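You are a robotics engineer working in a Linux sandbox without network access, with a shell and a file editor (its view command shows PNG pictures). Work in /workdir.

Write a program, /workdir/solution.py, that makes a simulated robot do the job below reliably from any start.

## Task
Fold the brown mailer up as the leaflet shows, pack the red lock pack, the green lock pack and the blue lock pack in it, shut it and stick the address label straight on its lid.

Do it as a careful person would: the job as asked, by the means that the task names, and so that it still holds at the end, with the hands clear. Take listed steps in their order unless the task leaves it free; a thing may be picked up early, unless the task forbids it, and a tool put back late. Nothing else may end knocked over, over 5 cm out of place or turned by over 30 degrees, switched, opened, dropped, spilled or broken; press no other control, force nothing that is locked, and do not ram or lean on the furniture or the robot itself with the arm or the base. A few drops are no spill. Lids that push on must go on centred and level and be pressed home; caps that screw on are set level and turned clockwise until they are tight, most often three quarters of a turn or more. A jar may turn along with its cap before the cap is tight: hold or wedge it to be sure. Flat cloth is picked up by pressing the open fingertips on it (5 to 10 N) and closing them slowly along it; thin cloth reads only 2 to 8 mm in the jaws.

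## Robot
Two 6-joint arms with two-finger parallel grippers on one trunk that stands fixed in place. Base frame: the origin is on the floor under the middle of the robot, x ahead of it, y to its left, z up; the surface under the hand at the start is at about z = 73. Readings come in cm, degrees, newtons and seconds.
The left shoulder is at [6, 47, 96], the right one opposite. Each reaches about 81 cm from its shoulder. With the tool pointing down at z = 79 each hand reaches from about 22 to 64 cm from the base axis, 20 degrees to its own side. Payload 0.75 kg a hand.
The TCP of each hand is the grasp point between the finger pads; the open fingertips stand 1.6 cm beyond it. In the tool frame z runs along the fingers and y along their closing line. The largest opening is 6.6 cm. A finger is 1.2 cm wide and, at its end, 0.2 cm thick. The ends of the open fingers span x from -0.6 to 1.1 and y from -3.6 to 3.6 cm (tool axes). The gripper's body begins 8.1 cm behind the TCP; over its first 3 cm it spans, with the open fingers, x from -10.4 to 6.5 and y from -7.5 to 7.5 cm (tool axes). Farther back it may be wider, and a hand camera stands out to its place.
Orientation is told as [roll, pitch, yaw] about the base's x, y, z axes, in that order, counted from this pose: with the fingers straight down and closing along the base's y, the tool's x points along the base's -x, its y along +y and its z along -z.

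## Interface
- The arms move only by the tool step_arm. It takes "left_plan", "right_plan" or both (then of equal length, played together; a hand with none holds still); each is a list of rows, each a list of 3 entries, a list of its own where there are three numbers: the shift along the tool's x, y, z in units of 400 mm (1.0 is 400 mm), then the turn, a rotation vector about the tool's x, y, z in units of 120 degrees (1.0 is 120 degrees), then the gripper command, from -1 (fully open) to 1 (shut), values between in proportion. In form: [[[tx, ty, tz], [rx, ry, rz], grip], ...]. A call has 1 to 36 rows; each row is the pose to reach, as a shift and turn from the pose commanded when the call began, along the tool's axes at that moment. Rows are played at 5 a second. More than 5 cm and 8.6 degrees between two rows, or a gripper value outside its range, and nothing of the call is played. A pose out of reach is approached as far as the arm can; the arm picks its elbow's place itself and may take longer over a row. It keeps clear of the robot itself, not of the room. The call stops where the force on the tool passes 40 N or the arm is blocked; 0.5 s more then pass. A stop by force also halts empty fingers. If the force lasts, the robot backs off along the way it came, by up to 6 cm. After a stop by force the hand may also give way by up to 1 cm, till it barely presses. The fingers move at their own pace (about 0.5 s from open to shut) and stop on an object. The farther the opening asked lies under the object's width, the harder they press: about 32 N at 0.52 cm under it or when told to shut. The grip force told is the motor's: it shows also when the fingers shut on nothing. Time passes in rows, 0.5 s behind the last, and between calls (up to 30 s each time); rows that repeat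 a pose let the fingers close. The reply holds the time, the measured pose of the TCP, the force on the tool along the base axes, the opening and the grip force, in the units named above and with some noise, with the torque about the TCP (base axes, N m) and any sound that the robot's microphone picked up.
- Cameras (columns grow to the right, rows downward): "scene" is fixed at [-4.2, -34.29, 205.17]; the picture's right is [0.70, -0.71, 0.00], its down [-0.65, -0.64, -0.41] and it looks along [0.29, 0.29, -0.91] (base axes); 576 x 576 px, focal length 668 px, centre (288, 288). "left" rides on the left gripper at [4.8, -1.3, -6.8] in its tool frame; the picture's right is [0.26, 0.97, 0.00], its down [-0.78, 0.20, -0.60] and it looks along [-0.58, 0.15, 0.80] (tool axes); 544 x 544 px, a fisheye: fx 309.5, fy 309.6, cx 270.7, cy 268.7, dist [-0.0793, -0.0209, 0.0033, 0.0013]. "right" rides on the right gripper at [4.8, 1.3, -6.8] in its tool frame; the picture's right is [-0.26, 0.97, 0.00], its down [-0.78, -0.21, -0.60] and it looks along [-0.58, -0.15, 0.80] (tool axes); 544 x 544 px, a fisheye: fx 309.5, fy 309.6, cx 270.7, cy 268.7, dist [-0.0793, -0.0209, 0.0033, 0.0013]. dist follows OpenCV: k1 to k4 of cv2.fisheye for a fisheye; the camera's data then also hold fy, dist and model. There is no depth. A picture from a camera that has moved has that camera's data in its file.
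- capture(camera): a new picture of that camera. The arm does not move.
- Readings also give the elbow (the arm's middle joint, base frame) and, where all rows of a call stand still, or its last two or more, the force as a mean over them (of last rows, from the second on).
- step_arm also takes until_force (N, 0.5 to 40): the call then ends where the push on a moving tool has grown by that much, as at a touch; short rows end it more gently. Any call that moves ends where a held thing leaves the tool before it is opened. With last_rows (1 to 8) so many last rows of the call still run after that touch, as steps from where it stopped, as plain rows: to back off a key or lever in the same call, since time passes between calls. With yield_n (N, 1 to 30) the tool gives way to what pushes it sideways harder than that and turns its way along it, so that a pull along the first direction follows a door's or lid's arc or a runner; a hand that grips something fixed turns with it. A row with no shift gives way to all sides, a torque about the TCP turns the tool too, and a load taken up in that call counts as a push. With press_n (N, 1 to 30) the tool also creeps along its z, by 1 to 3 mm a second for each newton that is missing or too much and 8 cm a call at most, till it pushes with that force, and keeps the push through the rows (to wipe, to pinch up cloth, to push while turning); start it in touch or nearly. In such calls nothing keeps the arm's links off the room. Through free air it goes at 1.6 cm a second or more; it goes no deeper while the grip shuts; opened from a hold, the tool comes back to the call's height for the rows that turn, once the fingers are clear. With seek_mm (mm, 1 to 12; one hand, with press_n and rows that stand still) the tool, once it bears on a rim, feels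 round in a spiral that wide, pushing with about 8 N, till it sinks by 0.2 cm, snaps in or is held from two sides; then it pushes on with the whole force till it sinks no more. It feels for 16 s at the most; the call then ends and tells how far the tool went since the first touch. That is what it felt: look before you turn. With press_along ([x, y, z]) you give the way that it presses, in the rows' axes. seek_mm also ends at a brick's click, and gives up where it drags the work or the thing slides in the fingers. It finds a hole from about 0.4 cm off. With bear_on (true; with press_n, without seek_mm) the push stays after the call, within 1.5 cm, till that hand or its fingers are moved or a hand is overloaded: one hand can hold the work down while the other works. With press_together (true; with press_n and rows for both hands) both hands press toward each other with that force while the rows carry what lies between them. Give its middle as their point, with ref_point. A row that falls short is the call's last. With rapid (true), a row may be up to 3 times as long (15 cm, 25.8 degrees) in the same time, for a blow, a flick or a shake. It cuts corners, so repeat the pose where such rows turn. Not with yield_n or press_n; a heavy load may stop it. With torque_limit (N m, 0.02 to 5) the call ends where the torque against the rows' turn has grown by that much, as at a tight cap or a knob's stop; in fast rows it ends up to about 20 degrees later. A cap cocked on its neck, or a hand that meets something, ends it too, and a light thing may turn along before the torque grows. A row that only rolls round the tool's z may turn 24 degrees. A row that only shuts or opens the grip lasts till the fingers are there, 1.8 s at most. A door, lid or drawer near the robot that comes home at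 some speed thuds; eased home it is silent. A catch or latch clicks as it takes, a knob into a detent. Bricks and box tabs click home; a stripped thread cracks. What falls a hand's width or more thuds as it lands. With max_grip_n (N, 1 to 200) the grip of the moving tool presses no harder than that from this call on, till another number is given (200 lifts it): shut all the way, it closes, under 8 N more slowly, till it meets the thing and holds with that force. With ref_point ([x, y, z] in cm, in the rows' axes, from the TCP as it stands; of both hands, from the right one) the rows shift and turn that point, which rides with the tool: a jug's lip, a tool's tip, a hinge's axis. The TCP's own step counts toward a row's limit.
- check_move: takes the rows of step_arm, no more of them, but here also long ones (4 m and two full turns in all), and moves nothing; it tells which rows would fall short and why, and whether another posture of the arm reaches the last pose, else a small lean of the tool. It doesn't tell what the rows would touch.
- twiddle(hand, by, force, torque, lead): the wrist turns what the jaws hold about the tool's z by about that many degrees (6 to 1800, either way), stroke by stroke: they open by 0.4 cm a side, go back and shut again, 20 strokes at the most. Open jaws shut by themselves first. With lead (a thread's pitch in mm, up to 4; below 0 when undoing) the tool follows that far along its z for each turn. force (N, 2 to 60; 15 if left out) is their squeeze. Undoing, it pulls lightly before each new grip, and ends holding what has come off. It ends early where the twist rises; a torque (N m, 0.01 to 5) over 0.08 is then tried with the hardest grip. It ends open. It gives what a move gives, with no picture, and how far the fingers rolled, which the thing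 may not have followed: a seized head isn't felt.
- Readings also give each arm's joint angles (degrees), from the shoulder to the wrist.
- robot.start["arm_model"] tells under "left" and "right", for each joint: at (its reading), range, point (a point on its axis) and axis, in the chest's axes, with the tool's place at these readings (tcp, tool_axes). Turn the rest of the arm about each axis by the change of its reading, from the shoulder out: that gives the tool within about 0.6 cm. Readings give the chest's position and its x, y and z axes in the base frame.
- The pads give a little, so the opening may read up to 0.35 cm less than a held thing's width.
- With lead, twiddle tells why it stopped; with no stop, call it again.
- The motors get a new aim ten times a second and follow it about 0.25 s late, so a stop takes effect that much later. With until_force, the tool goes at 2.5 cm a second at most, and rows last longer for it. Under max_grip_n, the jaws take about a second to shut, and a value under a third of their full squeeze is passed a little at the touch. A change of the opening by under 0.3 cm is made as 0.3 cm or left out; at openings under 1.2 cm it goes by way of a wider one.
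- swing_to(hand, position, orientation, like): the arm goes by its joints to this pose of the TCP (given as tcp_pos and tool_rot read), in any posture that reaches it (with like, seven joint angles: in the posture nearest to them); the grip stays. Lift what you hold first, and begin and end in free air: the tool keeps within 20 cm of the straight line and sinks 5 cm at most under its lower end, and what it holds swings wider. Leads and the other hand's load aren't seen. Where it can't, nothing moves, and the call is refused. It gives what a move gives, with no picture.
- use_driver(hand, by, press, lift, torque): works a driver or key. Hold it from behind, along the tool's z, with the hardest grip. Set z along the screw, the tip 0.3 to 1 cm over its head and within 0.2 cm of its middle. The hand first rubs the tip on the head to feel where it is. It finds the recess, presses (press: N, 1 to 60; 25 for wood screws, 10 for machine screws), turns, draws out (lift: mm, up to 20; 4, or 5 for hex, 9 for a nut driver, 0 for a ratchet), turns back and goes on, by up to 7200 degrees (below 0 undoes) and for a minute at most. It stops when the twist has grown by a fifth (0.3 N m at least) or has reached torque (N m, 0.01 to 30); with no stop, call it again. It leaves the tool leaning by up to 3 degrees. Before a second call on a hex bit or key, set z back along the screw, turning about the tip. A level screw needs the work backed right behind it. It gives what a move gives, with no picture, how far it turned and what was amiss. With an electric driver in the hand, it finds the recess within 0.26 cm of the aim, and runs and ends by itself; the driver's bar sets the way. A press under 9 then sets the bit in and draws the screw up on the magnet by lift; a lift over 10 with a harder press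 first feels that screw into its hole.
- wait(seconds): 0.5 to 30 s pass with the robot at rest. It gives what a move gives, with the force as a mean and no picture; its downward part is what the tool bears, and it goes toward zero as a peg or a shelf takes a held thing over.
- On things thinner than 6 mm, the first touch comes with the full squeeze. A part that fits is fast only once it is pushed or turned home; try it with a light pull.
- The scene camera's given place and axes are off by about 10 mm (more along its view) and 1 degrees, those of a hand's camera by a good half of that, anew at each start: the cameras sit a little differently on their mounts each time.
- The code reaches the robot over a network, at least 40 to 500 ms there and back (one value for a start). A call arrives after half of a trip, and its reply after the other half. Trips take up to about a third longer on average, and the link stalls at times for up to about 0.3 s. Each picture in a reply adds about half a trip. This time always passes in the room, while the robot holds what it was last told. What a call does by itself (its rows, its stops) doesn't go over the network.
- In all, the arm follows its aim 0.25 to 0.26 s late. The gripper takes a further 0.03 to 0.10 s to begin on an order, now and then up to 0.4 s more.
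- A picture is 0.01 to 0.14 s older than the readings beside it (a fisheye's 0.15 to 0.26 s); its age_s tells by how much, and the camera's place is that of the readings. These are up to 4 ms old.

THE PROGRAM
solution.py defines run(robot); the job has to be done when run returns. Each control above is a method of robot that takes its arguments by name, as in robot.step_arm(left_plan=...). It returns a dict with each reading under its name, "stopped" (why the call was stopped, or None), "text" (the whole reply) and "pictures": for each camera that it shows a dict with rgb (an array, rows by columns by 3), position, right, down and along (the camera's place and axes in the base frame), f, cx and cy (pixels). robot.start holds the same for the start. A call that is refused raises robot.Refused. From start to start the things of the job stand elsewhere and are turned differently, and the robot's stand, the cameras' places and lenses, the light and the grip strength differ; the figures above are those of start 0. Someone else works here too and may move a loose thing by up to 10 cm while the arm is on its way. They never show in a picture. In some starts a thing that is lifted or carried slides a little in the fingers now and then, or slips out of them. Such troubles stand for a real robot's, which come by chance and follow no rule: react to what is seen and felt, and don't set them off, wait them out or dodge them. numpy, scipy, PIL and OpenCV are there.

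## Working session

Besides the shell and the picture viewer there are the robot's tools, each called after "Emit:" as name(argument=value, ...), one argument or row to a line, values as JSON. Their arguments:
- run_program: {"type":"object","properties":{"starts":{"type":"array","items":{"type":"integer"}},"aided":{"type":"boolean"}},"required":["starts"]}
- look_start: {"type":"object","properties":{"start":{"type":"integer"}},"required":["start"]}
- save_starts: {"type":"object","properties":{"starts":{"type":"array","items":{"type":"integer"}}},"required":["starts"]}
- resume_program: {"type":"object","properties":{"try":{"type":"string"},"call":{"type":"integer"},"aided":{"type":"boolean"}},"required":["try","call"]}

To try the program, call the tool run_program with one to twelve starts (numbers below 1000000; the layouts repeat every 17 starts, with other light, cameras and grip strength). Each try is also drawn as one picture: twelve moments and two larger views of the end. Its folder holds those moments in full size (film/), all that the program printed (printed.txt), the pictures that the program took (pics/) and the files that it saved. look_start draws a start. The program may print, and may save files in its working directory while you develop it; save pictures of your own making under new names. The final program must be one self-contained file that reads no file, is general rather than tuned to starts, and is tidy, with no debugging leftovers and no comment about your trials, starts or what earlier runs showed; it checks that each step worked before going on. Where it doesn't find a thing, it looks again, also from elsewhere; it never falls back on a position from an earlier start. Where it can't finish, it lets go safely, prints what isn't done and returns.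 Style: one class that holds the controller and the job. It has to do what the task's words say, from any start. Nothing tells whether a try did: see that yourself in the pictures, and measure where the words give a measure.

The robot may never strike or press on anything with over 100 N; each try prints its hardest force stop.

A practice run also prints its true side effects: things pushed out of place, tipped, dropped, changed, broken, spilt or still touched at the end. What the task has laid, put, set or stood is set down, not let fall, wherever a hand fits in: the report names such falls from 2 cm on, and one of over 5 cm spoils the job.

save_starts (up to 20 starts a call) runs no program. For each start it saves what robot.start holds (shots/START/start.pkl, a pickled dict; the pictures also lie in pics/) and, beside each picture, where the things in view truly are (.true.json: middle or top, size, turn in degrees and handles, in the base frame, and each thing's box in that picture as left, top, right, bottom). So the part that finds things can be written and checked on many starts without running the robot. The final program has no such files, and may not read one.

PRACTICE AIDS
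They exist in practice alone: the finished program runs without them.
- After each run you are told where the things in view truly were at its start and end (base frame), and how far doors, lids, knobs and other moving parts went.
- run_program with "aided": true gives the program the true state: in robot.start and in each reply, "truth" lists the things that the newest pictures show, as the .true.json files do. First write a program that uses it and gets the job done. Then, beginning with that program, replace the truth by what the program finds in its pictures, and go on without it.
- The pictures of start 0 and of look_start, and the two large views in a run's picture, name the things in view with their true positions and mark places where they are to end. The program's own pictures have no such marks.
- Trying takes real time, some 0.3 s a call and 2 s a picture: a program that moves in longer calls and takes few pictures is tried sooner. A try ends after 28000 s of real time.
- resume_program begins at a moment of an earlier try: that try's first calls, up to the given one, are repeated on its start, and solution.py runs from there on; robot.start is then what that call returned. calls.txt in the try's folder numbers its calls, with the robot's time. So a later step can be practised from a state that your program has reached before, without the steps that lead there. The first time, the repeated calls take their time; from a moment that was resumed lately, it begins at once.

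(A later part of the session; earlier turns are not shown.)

```bash
cd /workdir; ls; wc -l src/*.py; cat src/00_head.py src/10_motion.py
```

```text
__pycache__
exp
final.py
lib
mk.sh
o.sh
pics
runs
shots
solution.py
src
start0
states
sum.sh
tmp
   138 src/00_head.py
   242 src/10_motion.py
   341 src/20_vision.py
   131 src/25_things.py
    98 src/30_hands.py
   177 src/40_packs.py
   274 src/50_fold.py
   142 src/60_shut.py
   122 src/70_label.py
   213 src/80_job.py
  1878 total
"""Fold the brown mailer, pack the three lock packs, shut it and label it.

Lengths are in cm and angles in degrees. A pose is a 4 x 4 matrix. The box frame lies
on the table under the middle of the mailer's base, with X toward the lid and Y to the
left. Hand poses in it are written for either hand alike, with Y toward that hand's side.
"""
import re

import cv2
import numpy as np
from scipy.ndimage import binary_dilation, gaussian_filter, map_coordinates
from scipy.optimize import least_squares
from scipy.spatial import ConvexHull
from scipy.spatial.transform import Rotation

SIDE = {'left': 1, 'right': -1}
OTHER = {'left': 'right', 'right': 'left'}
TABLE = 73.0
CARD = 0.3
OPEN = 6.6
PACK = np.array([7.2, 4.8, 2.0])
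LABEL = np.array([9.0, 6.0, 0.0])
FEEDER = np.array([12.0, 12.0, 7.5])
COLOURS = ('red', 'green', 'blue')
JOINTS = [0, 1, 3, 4, 5, 6]
PLAY = np.array([0.14, 0.76, 0.48, 0.15, 0.2, 0.13])  # how far friction lets each joint trail
STIFFNESS = np.array([130, 500, 500, 140, 140, 60])  # of each joint, in N cm a degree
TIPS = np.array([[0.77, 3.4, 1.6], [0.77, -3.4, 1.6]])  # corners of the open fingers, in the tool frame
DOWN = np.diag([-1.0, 1.0, -1.0])
UP = np.array([0.0, 0.0, 1.0])


def turn(vector):
    return Rotation.from_rotvec(np.array(vector, float), degrees=True).as_matrix()


def turn_of(rotation):
    return Rotation.from_matrix(rotation).as_rotvec(degrees=True)


def tool_axes(angles):
    return Rotation.from_euler('xyz', angles, degrees=True).as_matrix() @ DOWN


def frame(rotation=None, origin=(0, 0, 0)):
    pose = np.eye(4)
    if rotation is not None:
        pose[:3, :3] = rotation
    pose[:3, 3] = origin
    return pose


def on_table(x, y, yaw):
    return frame(turn([0, 0, yaw]), [x, y, TABLE])


FLOOR = on_table(0, 0, 0)


def heading(pose):
    return np.degrees(np.arctan2(pose[1, 0], pose[0, 0]))


def inverse(pose):
    return frame(pose[:3, :3].T, -pose[:3, :3].T @ pose[:3, 3])


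def carry(pose, points):
    return np.asarray(points, float) @ pose[:3, :3].T + pose[:3, 3]


def unit(vectors):
    vectors = np.asarray(vectors, float)
    return vectors / (np.linalg.norm(vectors, axis=-1, keepdims=True) + 1e-12)


def between(a, b, share):
    swing = turn(share * turn_of(a[:3, :3].T @ b[:3, :3]))
    return frame(a[:3, :3] @ swing, a[:3, 3] + share * (b[:3, 3] - a[:3, 3]))


def apart(a, b):
    """Distance and angle between two poses."""
    return np.linalg.norm(a[:3, 3] - b[:3, 3]), np.linalg.norm(turn_of(a[:3, :3].T @ b[:3, :3]))


def sin(angle):
    return np.sin(np.radians(angle))


def cos(angle):
    return np.cos(np.radians(angle))


def corners(size):
    """The corners of a block that stands on the origin."""
    return np.array([[x, y, z] for x in (-0.5, 0.5) for y in (-0.5, 0.5) for z in (0, 1)]) * size


def outside(outline, points):
    """How far each point lies outside the convex hull of an outline in the plane (below 0: inside)."""
    sides = ConvexHull(outline[:, :2]).equations
    return (points[..., :2] @ sides[:, :2].T + sides[:, 2]).max(-1)


def blank_panels():
    """The flat blank. Each panel: parent, crease's distance, outward direction, outline."""
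    def both(half):
        return half + [(x, -y) for x, y in half[::-1]]

    ear = [(6.3, 9), (6.3, 14.2), (6.6, 14.45), (10.55, 14.45), (11.95, 12.1), (12.1, 9)]
    wing = [(12.5, 8.2), (13.1, 10), (14.2, 11.35), (15.6, 12.45), (17.5, 13.6), (21.1, 13.6), (23.05, 8.2)]
    inner = [(-5.7, 16.3), (-5.5, 22.55), (-4.3, 22.55), (-4.1, 22.85), (-2.2, 22.85), (-1.9, 22.55)]
    inner += [(-x, y) for x, y in inner[::-1]]
    panels = {
        'base': (None, 0, (0, 0), both([(-5.9, 9.33), (5.9, 9.33)])),
        'front': ('base', 5.9, (-1, 0), both([(-11.0, 0.01), (-12.2, 1.3), (-12.2, 9), (-5.9, 9)])),
        'back': ('base', 5.9, (1, 0), both([(5.9, 9), (12.2, 9)])),
        'lid': ('back', 12.2, (1, 0), both([(12.2, 8.2), (23.7, 8.2)])),
        'tuck': ('lid', 23.7, (1, 0), both([(23.7, 7.75), (27.4, 7.75), (28.8, 7.2), (29.35, 5.8)])),
    }
    for side, s in SIDE.items():
        for name, parent, crease, outline in (
                ('front ear', 'front', 9.0, [(-x, y) for x, y in ear]),
                ('back ear', 'back', 9.0, ear),
                ('wing', 'lid', 8.2, wing),
                ('outer', 'base', 9.33, [(-6.05, 9.33), (-6.05, 15.64), (6.05, 15.64), (6.05, 9.33)]),
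                ('top', f'{side} outer', 15.64, [(-6.05, 15.64), (-5.7, 16.3), (5.7, 16.3), (6.05, 15.64)]),
                ('inner', f'{side} top', 16.3, inner)):
            panels[f'{side} {name}'] = (parent, crease, (0, s), [(x, s * y) for x, y in outline])
    return panels


PANELS = blank_panels()
NAMES = list(PANELS)
Failed = RuntimeError  # a step could not be done


class MailerJob:
    """Drives the two arms through the job and watches the work with the hand cameras."""

    def __init__(self, robot):
        self.robot = robot
        self.now = robot.start
        self.chain, self.mount, self.sent, self.aim, self.width = {}, {}, {}, {}, {}
        self.offset = {hand: np.zeros(6) for hand in SIDE}  # true joint angles less the read ones
        self.sag = {hand: 0.2 * np.eye(6)[1] for hand in SIDE}  # where the joints rest beside their command
        self.slack = {hand: np.zeros(6) for hand in SIDE}  # the side of its play each joint is driven on
        self.force = {hand: np.zeros(3) for hand in SIDE}  # what each fingertip is meant to push with
        self.bend = {hand: np.zeros(6) for hand in SIDE}  # how far that force bends the joints
        self.mount_error = {hand: frame() for hand in SIDE}
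        self.grey = {}
        self.box = on_table(28, 0, 0)
        self.fold = dict.fromkeys(NAMES, 0.0)
        self.line = 0.0  # the y on which the mailer is worked on
        self.leftmost = 0.0  # the greatest y on which a pack is known to have the table under it
        self.packs = {}
        self.label = None  # its pose on the feeder
        self.prepare_blank()
        for hand in SIDE:
            self.chain[hand] = self.read_chain(robot.start['arm_model'][hand])
            self.mount[hand] = inverse(self.read_pose(hand)) @ self.camera_pose(robot.start['pictures'][hand])
            self.width[hand] = OPEN
            self.sent[hand] = self.read_pose(hand)
            self.aim[hand] = self.joints(hand)

    # ------------------------------------------------------------------ arms

    def read_chain(self, model):
        axes = unit(np.array(model['axis'])[JOINTS])
        chest = np.array(self.now['chest position'])
        tool = Rotation.from_matrix(np.array(model['tool_axes']).T).as_matrix()
        return dict(zero=np.array(model['at'])[JOINTS], limits=np.array(model['range'])[JOINTS],
                    points=np.array(model['point'])[JOINTS] + chest, axes=axes,
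                    cross=np.array([np.cross(np.eye(3), axis) for axis in axes]),
                    tool=frame(tool, np.array(model['tcp']) + chest))

    def forward(self, hand, joints, jacobian=False):
        chain = self.chain[hand]
        rotation, origin, points, axes = np.eye(3), np.zeros(3), [], []
        for point, axis, cross, angle in zip(chain['points'], chain['axes'], chain['cross'], joints - chain['zero']):
            points.append(rotation @ point + origin)
            axes.append(rotation @ axis)
            step = np.eye(3) + sin(angle) * cross + (1 - cos(angle)) * cross @ cross
            origin = origin + rotation @ (point - step @ point)
            rotation = rotation @ step
        pose = frame(rotation, origin) @ chain['tool']
        if not jacobian:
            return pose
        return pose, np.vstack([np.cross(axes, pose[:3, 3] - np.array(points)).T, np.transpose(axes)])

    def solve(self, hand, goal, joints=None):
        """Joint angles for a tool pose, as near to it as the arm gets with its elbow and wrist bent the usual way."""
        limits = self.chain[hand]['limits']
        low = np.maximum(limits[:, 0] + 2, [-180, -180, 12, -160, 12, -180]) + self.offset[hand]
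        high = np.minimum(limits[:, 1] - 1.5, [180, 180, 180, 160, 180, 180]) + self.offset[hand]
        if joints is None:
            joints = np.array([45, 25, 85, 0, 70, 45.0])
            twist = (inverse(self.forward(hand, joints)) @ goal)[:2, :2]
            spin = np.degrees(np.arctan2(twist[1, 0] - twist[0, 1], np.trace(twist)))
            joints[5] += spin * np.sign(self.chain[hand]['axes'][5] @ self.chain[hand]['tool'][:3, 2])
            tries = [self.solve(hand, goal, np.clip(joints + [0, 0, 0, 0, 0, lap], low, high))
                     for lap in (0, -360, 360) if abs(joints[5] + lap) < 260]
            return min(tries, key=lambda joints: np.dot(apart(self.forward(hand, joints), goal), [5, 1]))
        weight = np.array([1, 1, 1, 12, 12, 12])
        for _ in range(40):
            pose, jacobian = self.forward(hand, joints, True)
            miss = np.r_[goal[:3, 3] - pose[:3, 3], np.radians(turn_of(goal[:3, :3] @ pose[:3, :3].T))] * weight
            jacobian = jacobian * weight[:, None]
            pull = jacobian.T @ miss
            jacobian[:, ((joints <= low) & (pull < 0)) | ((joints >= high) & (pull > 0))] = 0
            step = np.degrees(np.linalg.solve(jacobian.T @ jacobian + 0.3 * np.eye(6), jacobian.T @ miss))
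            joints = np.clip(joints + step * min(1, 15 / (np.abs(step).max() + 1e-9)), low, high)
            if np.abs(step).max() < 0.01:
                break
        return joints

    def route(self, hand, way):
        """The waypoints, with more between them where a wide turn has to follow the wrist's own joints."""
        last, joints, route = (self.aimed(hand), self.width[hand]), self.aim[hand] + self.offset[hand], []
        for pose, width, force in way:
            goal = self.solve(hand, pose)
            count = int(np.abs(goal - joints)[3:].max() / 21) + 1
            for share in np.arange(1, count) / count:
                turned = self.forward(hand, joints + share * (goal - joints))[:3, :3]
                route.append((frame(turned, between(last[0], pose, share)[:3, 3]), last[1] + share * (width - last[1]), force))
            route.append((pose, width, force))
            last, joints = (pose, width), goal
        return route

    def read_pose(self, hand):
        return frame(tool_axes(self.now[hand + '_tool_rot']), self.now[hand + '_tcp_pos'])

    def joints(self, hand, pose=None):
        """The joint angles as read, refined by the finer reading of the tool's pose."""
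        goal = self.read_pose(hand) if pose is None else pose
        joints = np.array(self.now[hand + '_joint angles'])[JOINTS]
        weight = np.array([1, 1, 1, 20, 20, 20])
        for _ in range(4):
            pose, jacobian = self.forward(hand, joints, True)
            miss = np.r_[goal[:3, 3] - pose[:3, 3], np.radians(turn_of(goal[:3, :3] @ pose[:3, :3].T))] * weight
            jacobian = jacobian * weight[:, None]
            joints = joints + np.degrees(np.linalg.solve(jacobian.T @ jacobian + np.eye(6), jacobian.T @ miss))
        return joints

    def tool(self, hand):
        """Where the tool truly is."""
        return self.forward(hand, self.joints(hand) + self.offset[hand])

    def aimed(self, hand):
        """Where the tool was last meant to be."""
        return self.forward(hand, self.aim[hand] + self.offset[hand])

    def move(self, left=None, right=None, pace=3.0, touching=False, rest=0, **options):
        """Take the hands through their waypoints, each (pose, opening, force); False if that was cut short.

        In free air the way starts from the measured pose, and what is missed at its end
        corrects the estimate of the sag.
        """
        ways = {hand: way if isinstance(way, list) else [way]
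                for hand, way in (('left', left), ('right', right)) if way is not None}
        if not touching:
            self.restart(ways)
            ways = {hand: self.route(hand, way) for hand, way in ways.items()}
        last = {hand: (self.aimed(hand), self.width[hand], self.force[hand]) for hand in ways}
        rows = []
        for index in range(max(map(len, ways.values()))):
            goal = {hand: way[min(index, len(way) - 1)] for hand, way in ways.items()}
            gaps = np.array([[*apart(last[hand][0], goal[hand][0]), np.linalg.norm(goal[hand][2] - last[hand][2])]
                             for hand in ways])
            count = max(1, int(np.ceil((gaps / [pace, min(7.0, 6 * pace), 4.0]).max() - 0.02)))
            for share in np.arange(1, count + 1) / count:
                rows.append({})
                for hand in ways:
                    width, force = (a + share * (b - a) for a, b in zip(last[hand][1:], goal[hand][1:]))
                    rows[-1][hand] = self.lead(hand, between(last[hand][0], goal[hand][0], share), force), width
            last = goal
        done = self.play(rows + rows[-1:] * rest, **options)
        if not done:
            holding = {hand: (self.aimed(hand), self.width[hand], 0.8 * self.force[hand])
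                       for hand in SIDE if hand not in ways and self.force[hand].any()}
            self.restart(SIDE)
            if holding:
                self.move(**holding, touching=True)
        elif not touching:
            for hand in ways:
                miss = np.clip(self.joints(hand) - self.aim[hand], -1, 1)
                self.sag[hand] = np.clip(self.sag[hand] + 0.25 * miss * np.abs(self.slack[hand]), -2, 2)
        return done

    def restart(self, hands):
        for hand in hands:
            self.aim[hand], self.force[hand], self.bend[hand] = self.joints(hand), np.zeros(3), np.zeros(6)

    def lead(self, hand, pose, force):
        """The command that brings the tool from its last aim to this true pose, pushing with this force.

        The joints are led by what the force bends them and by their friction's play.
        """
        joints = self.solve(hand, pose, self.aim[hand] + self.offset[hand]) - self.offset[hand]
        bend = self.forward(hand, joints, True)[1].T @ np.r_[force, np.cross(1.6 * pose[:3, 2], force)] / STIFFNESS
        step = joints + bend - self.aim[hand] - self.bend[hand]
        self.slack[hand] = np.clip(self.slack[hand] + step / 0.1, -1, 1)
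        self.aim[hand], self.force[hand], self.bend[hand] = joints, force, bend
        lever = np.linalg.norm((pose[:3, 3] - 12 * pose[:3, 2] - self.chain[hand]['points'][1])[:2]) / 50
        shoulder = np.eye(6)[1] * (lever - 0.8)  # the shoulder sags and sticks more, the farther the arm reaches
        return self.forward(hand, joints + bend - self.sag[hand] - shoulder + (PLAY + 0.55 * shoulder) * self.slack[hand])

    def play(self, rows, resume=3, **options):
        """Send rows of {hand: (command, opening)}, split to the limits of step_arm; False if they were cut short.

        Card that slides between the jaws stops a call as a lost thing does, so the rows go on after such a stop.
        """
        last, steps = {hand: self.sent[hand] for hand in rows[0]}, []
        for row in rows:
            gaps = np.array([apart(last[hand], row[hand][0]) for hand in row])
            count = max(1, int(np.ceil((gaps / [4.8, 8.4]).max())))
            steps += [{hand: (between(last[hand], pose, (k + 1) / count), width) for hand, (pose, width) in row.items()}
                      for k in range(count)]
            last = {hand: row[hand][0] for hand in row}
        idle = {hand: (self.sent[hand], self.width[hand]) for hand in SIDE if hand not in last}
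        for first in range(0, len(steps), 36):
            part, plans = steps[first:first + 36], {}
            for hand in last:
                shifts = [(inverse(self.sent[hand]) @ row[hand][0], row[hand][1]) for row in part]
                plans[hand + '_plan'] = [[(shift[:3, 3] / 40).tolist(), (turn_of(shift[:3, :3]) / 120).tolist(),
                                          float(np.clip(1 - 2 * width / OPEN, -1, 1))] for shift, width in shifts]
            self.now = self.robot.step_arm(**plans, **options)
            for hand in last:
                self.sent[hand], self.width[hand] = part[-1][hand]
                if f'{hand} hand out of reach' in self.now['text']:
                    self.restart([hand])
                    self.sent[hand] = self.lead(hand, self.tool(hand), np.zeros(3))
            if self.now['stopped']:  # a stop takes the commands of both hands back to where they are
                self.sent = {hand: self.read_pose(hand) for hand in SIDE}
            lost = re.search(r'in row (\d+).*left the tool', self.now['text'])
            if lost and resume:
                rest = steps[first + int(lost[1]) - 1:]
                return (not idle or self.play([idle], resume - 1)) and self.play(rest, resume - 1, **options)
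            if self.now['stopped'] or 'out of reach' in self.now['text']:
                return False
        return True

    def go(self, left=None, right=None, within=0.25, **options):
        """Move through free air, then take up what the hands still miss."""
        ways = {hand: way if isinstance(way, list) else [way]
                for hand, way in (('left', left), ('right', right)) if way is not None}
        done = self.move(**ways, **options)
        for _ in range(2):
            off = {hand: way[-1] for hand, way in ways.items() if apart(self.tool(hand), self.aimed(hand))[0] > within}
            if done and off:
                done = self.move(**off)
        return done

    def grip(self, hand, width, **options):
        self.play([{hand: (self.sent[hand], width)}] * 3, **options)

    def tip(self, hand, point, angles, width=0.0, finger=0, place=None, force=(0, 0, 0)):
        """The waypoint that puts a fingertip on a point of the box frame (Y toward this hand's side).

        The angles are the wrist's lean toward its own side, its lean ahead and its spin. Finger -1
        is the one on the hand's own side at no spin, 1 the other, 0 the middle between them.
        """
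        s = -SIDE[hand]
        rotation = Rotation.from_euler('XYZ', np.multiply(angles, [s, 1, s]), degrees=True).as_matrix() @ DOWN
        end = [0.25, s * finger * (width / 2 + 0.1), 1.6]
        pose = frame(rotation, np.array(point, float) * [1, -s, 1] - rotation @ end)
        place = self.box if place is None else place
        return place @ pose, width, place[:3, :3] @ np.multiply(force, [1, -s, 1])

    def tip_at(self, hand, finger=0):
        """Where that fingertip is, in the same terms."""
        s = -SIDE[hand]
        end = [0.25, s * finger * (self.now[hand + '_width'] / 2 + 0.1), 1.6]
        return carry(inverse(self.box) @ self.tool(hand), end) * [1, -s, 1]

    def shifted(self, hand, shift, width=None, force=(0, 0, 0)):
        """The waypoint that lies this far, in base axes, from the last aim."""
        return frame(None, shift) @ self.aimed(hand), self.width[hand] if width is None else width, np.array(force, float)
```

```bash
cd /workdir; cat src/30_hands.py src/70_label.py
```

```text
    # ------------------------------------------------------------------ common moves

    def home(self, hand):
        """Beside and above the mailer, with all of it in the hand camera's view."""
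        return self.tip(hand, [2, 18, 20], [25, 0, 80], OPEN, place=on_table(max(31, self.box[0, 3]), self.line, 0))

    def park(self, *hands):
        self.move(**{hand: self.home(hand) for hand in hands or SIDE}, pace=4.0, rest=1)

    def rise(self, hand, height=4.0, width=None):
        self.move(**{hand: self.shifted(hand, height * UP, width)}, touching=True)

    def strain(self, hand, pose):
        """How far a pose lies out of the arm's easy reach or too near the platform, in cm."""
        joints = self.solve(hand, pose)
        distance, angle = apart(self.forward(hand, joints), pose)
        x, _, z = carry(pose, np.concatenate(self.hand_blocks(OPEN))).T
        cramped = np.maximum([22 - joints[2], 22 - joints[4], abs(joints[5]) - 160], 0).sum() / 10
        return distance + angle / 5 + cramped + max(0, np.minimum(20.3 - x, 86 - z).max())

    def feeder_gap(self, pose):
        """How far an open hand at this pose keeps from the label's feeder."""
        shares = np.linspace(0, 1, 5)[:, None, None, None]
        points = np.concatenate([(block[:, None] * shares + block[None] * (1 - shares)).reshape(-1, 3)
                                 for block in self.hand_blocks(OPEN)])
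        x, y, z = carry(inverse(self.label) @ pose, points).T
        return np.max([np.abs(x - 2.7) - 7.2, np.abs(y) - 6, z], 0).min()

    def look(self, hands=SIDE, loose=None, span=4, views=None):
        """Follow the box and its loose creases (name: how far off it may be) in new pictures; gives the matched edges."""
        loose = loose or {}
        for wide in (False, True, True):
            views, box, fold = views or [self.picture(hand) for hand in hands], self.box, dict(self.fold)
            for reach, grain in [(12, 2.0)] * wide + [(span, 1.0)] * (span > 0):
                box = self.search(views, fold, box, reach, np.arange(-2, 2.1, 0.5 / grain) * reach * grain, grain)
                for name in loose:
                    fold[name] = self.scan(views, box, fold, name, loose[name]) if loose[name] > 9 else fold[name]
            box, fold, _, edges = self.track(views, box, fold, {name: min(span, 12) for name, span in loose.items()})
            if edges['good'][edges['free']].mean() > 0.55:
                self.box, self.fold = box, fold
                return edges
            say('   poor look',edges['good'][edges['free']].mean())
            if wide:
                self.park(*hands)
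                views = None
        raise Failed('the mailer was lost from sight')

    def near(self, place, distance, angle):
        """Whether the box is this near to a place."""
        return np.max(np.divide(apart(self.box, place), [distance, angle])) < 1

    def hold(self, hand, point, angles, press=16, above=5.0):
        """Press the card on the table with the shut fingertips."""
        self.move(**{hand: [self.tip(hand, [*point, z], angles) for z in (above, 1.2)]})
        self.move(**{hand: [self.tip(hand, [*point, CARD], angles, force=-force * UP) for force in (0, press)]},
                  pace=1.0, touching=True)

    def clamp(self, hand, point=(0.5, 20), width=OPEN, press=20):
        """Press this hand's side wall on the table with both open fingertips, so that the blank cannot turn."""
        def at(tilt, height, force=0):
            return self.tip(hand, [*point, height], [10, tilt, -90], width, force=-force * UP)

        self.move(**{hand: [at(4, 6), at(4, 1.5)]})
        heights = []
        for tilt in (4, -4):
            self.move(**{hand: [at(tilt, 0.55), at(tilt, 0.55, 10)]}, pace=1.0, touching=True)
            heights.append(min(self.tip_at(hand, finger)[2] for finger in (-1, 1)))
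        tilt = np.clip(np.degrees((heights[1] - heights[0]) / (width + 0.2)), -3, 3)
        self.move(**{hand: at(tilt, np.mean(heights), press)}, touching=True)
        say('   clamp',hand,np.round(heights,2),round(tilt,1),[round(self.tip_at(hand,f)[2],2) for f in (1,-1)],self.now[hand+'_contact_force'],self.now[hand+'_torque'])

    def unhold(self, hand, shift=(0, 0, 5)):
        self.move(**{hand: [self.shifted(hand, 0.3 * UP), self.shifted(hand, shift)]}, touching=True)

    def drag(self, goal, spot):
        """Slide the flat blank to a place under one fingertip of each hand."""
        start, ways = self.box, {}
        self.move(**{hand: [self.tip(hand, [*spot, z], [0, 0, 0]) for z in (6, 1.2)] for hand in SIDE})
        for hand in SIDE:
            poses = [self.tip(hand, [*spot, CARD], [0, 0, 0], place=between(start, goal, share))[0]
                     for share in (0, 0, 0, 0.33, 0.67, 1)]
            along = unit(poses[-1][:3, 3] - poses[0][:3, 3])
            ways[hand] = [(pose, 0.0, force) for pose, force in zip(poses, [0 * UP, -12 * UP] + [5 * along - 12 * UP] * 4)]
        self.move(**ways, pace=1.2, touching=True)
        self.box = goal
        self.move(**{hand: [self.shifted(hand, z * UP) for z in (0.5, 6)] for hand in SIDE}, touching=True)

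    def bring(self, x, spot, within=0.7):
        """Slide the mailer square in front of the robot, this far ahead."""
        goal = on_table(x, self.line, 0)
        for _ in range(5):
            if self.near(goal, within, 3 * within):
                return
            self.drag(goal, spot)
            self.park()
            self.look()
        raise Failed('the mailer could not be brought into place')

    # ------------------------------------------------------------------ the label

    def slide_shut_box(self, goal):
        """Slide the shut mailer under two fingertips."""
        def at(share, height=0.0, press=0.0):
            pose, width, force = self.tip('left', [0, 0, 6.6 + height], [22, 0, 90], OPEN, place=between(self.box, goal, share))
            return pose, width, press * (0.35 * unit(goal[:3, 3] - self.box[:3, 3]) * (share > 0) - UP)

        self.move(left=[at(0, 5), at(0, 1)])
        self.move(left=[at(0), at(0, 0, 9)] + [at(share, 0, 9) for share in (0.05, 0.5, 1)], pace=1.0, touching=True)
        self.box = goal
        self.unhold('left')

    def find_label(self):
        """Look over the right of the table till the label is seen on its feeder."""
        for point, angles in (([36, 32, 22], [0, 10, 0]), ([29, 38, 22], [0, 5, 0]), ([46, 33, 22], [0, 15, 0]),
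                              ([38, 44, 24], [0, 10, 0]), ([40, 22, 24], [-10, 10, 0])):
            self.move(right=self.tip('right', point, angles, OPEN, place=FLOOR), pace=4.0, rest=2)
            view = self.picture('right')
            rough = self.spot_label(view)
            self.label = None if rough is None else self.fit_label(view, rough, [0, 0, 5, 1, 1, 0.1])
            if self.label is not None:
                return
        raise Failed('the label was not found')

    def label_pinch(self, place, x, z, tilt, width=0.0):
        """The right hand's waypoint along a label's axis, tilted down, with its lower fingertip here."""
        return self.tip('right', [x, 0, z], [0, tilt - 90, 90], width, 1, place)

    def scoop(self, tilt):
        """The waypoints that put the lower fingertip under the label's free end, and those that turn it up and pinch it."""
        x, z = -4.6 + 1.5 * cos(tilt), -1.5 * sin(tilt)
        wide = min(OPEN, (1.5 * sin(tilt) + 0.6) / cos(tilt))
        under = [(x - 4.5 * cos(tilt) - 0.5, z + 4.5 * sin(tilt), wide), (x - 1.5 * cos(tilt) - 0.5, -0.2, wide),
                 (x - 0.5, z - 0.1, wide), (x, z, wide)]
        pinch = [(x + 0.25, -0.3, 0.75 * wide), (x + 0.6, 0.9, 1.5), (x + 1.2, 2.1, 0.0)]
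        return [[self.label_pinch(self.label, x, z, tilt, width) for x, z, width in way] for way in (under, pinch)]

    def peel_label(self):
        """Scoop up the label's free end, pinch it and peel it off the feeder."""
        def cost(tilt):
            under, pinch = self.scoop(tilt)
            return max(self.strain('right', pose) for pose, _, _ in under + pinch) + abs(tilt - 64) / 50

        for _ in range(4):
            tilt, before = min(range(52, 77, 4), key=cost), self.label
            say('   tilt',tilt,round(cost(tilt),2))
            self.go(right=self.scoop(tilt)[0][0], rest=2)
            self.label = self.fit_label(self.picture('right'), before, [0, 0, 4, 1, 1, 0.3], (30, 20, 12, 8, 5, 3))
            if self.label is None:
                self.find_label()
            elif apart(before, self.label)[0] < 1.5:
                break
        say('   label at',self.label[:3,3],heading(self.label)); lab(self)
        under, pinch = self.scoop(tilt)
        self.go(right=under[:2])
        self.move(right=under[2:], pace=0.6)
        self.where('right'); lab(self)
        self.move(right=pinch, pace=0.35, touching=True, rest=3)
        lab(self)
        self.move(right=[self.label_pinch(self.label, 4.5 - 7.4 * cos(tilt), z, tilt) for z in (7.4 * sin(tilt), 10.5)],
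                  pace=1.0, touching=True)

    def label_place(self):
        return self.box @ frame(None, [0, -2.3, 6.5])

    def label_over(self, place, angle, height=0.0):
        """The waypoint that has the label's far end this high over its place, and its near end raised by this angle."""
        return self.label_pinch(place, 4.5 - 7.45 * cos(angle), 7.45 * sin(angle) + height, 30)

    def held_label(self):
        """Show the label to the left hand over the lid; how it sits in the fingers, or None if it is not there."""
        self.go(right=[self.label_over(self.label_place(), 37, height) for height in (7, 2)],
                left=self.tip('left', [8, 9, 13], [25, 10, 130], OPEN), rest=2)
        meant = self.tool('right') @ frame([[0, -1, 0], [0, 0, -1], [1, 0, 0]], [0.25, 0, 1.6])
        meant = meant @ frame(turn([0, 7, 0])) @ frame(None, [2.9, 0, 0])
        view = self.picture('left')
        seen = self.fit_label(view, meant, [2, 4, 8, 0.6, 0.6, 0.2], (30, 20, 12, 8, 5, 3))
        say('   held',None if seen is None else ((inverse(meant)@seen)[:3,3],turn_of((inverse(meant)@seen)[:3,:3]))); lab(self)
        if seen is None:
            return None
        grip = inverse(meant) @ seen
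        return frame(turn([0, 0, heading(grip)]), grip[:3, 3] * [1, 1, 0])

    def lid_press(self, point, steps):
        """Move the left hand's shut fingertips over a point of the shut lid, through these (height, force)."""
        self.move(left=[self.tip('left', [*point[:2], 6.5 + height], [30, 8, 0], force=-force * UP) for height, force in steps],
                  pace=1.0, touching=True)

    def lay_label(self, grip):
        """Lay the label's far end on the lid, press it on, and draw the finger out from under the near end."""
        place = self.label_place() @ inverse(grip)
        self.go(right=self.label_over(place, 37, 1.2))
        self.move(right=[self.label_over(place, angle) for angle in (37, 30, 22, 14, 7)], pace=0.6, touching=True)
        lab(self)
        self.move(left=self.tip('left', [3.2, -2.3, 11], [30, 8, 0]))
        self.lid_press((3.2, -2.3), ((1, 0), (0, 0), (0, 8), (0, 8), (0, 0), (1, 0)))
        self.lid_press((1.0, -2.3), ((1, 0), (0, 0), (0, 8), (0, 8)))
        self.move(right=[self.label_pinch(place, x, z, 30, 1.6) for x, z in ((-2.9, 0.8), (-3.6, 0.5), (-5.8, 0.4), (-6, 5))],
                  pace=0.5, touching=True)
        self.unhold('left')
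        lab(self)

    def press_label(self):
        """Press the label on from end to end, and see that it lies straight."""
        def seen():
            self.move(left=self.tip('left', [0, 4, 14], [10, 0, 70], OPEN), right=self.home('right'), rest=2)
            label = self.fit_label(self.picture('left'), self.label_place(), [0, 0, 8, 1.5, 1.5, 0.1], (40, 25, 15, 8, 5, 3))
            if label is None:
                raise Failed('the label is not seen on the lid')
            return inverse(self.box) @ label

        label = seen()
        for x in (3.4, 1.1, -1.1, -3.4):
            self.lid_press(carry(label, [x, 0, 0]), ((1.5, 0), (0, 0), (0, 8), (0, 8), (0, 8), (0, 0), (1.5, 0)))
        self.rise('left')
        label = seen()
        say('   stuck',label[:3,3],heading(label)); lab(self)
        self.park()
        if abs(heading(label)) > 8:
            raise Failed(f'the label sits {abs(heading(label)):.0f} degrees askew')
```

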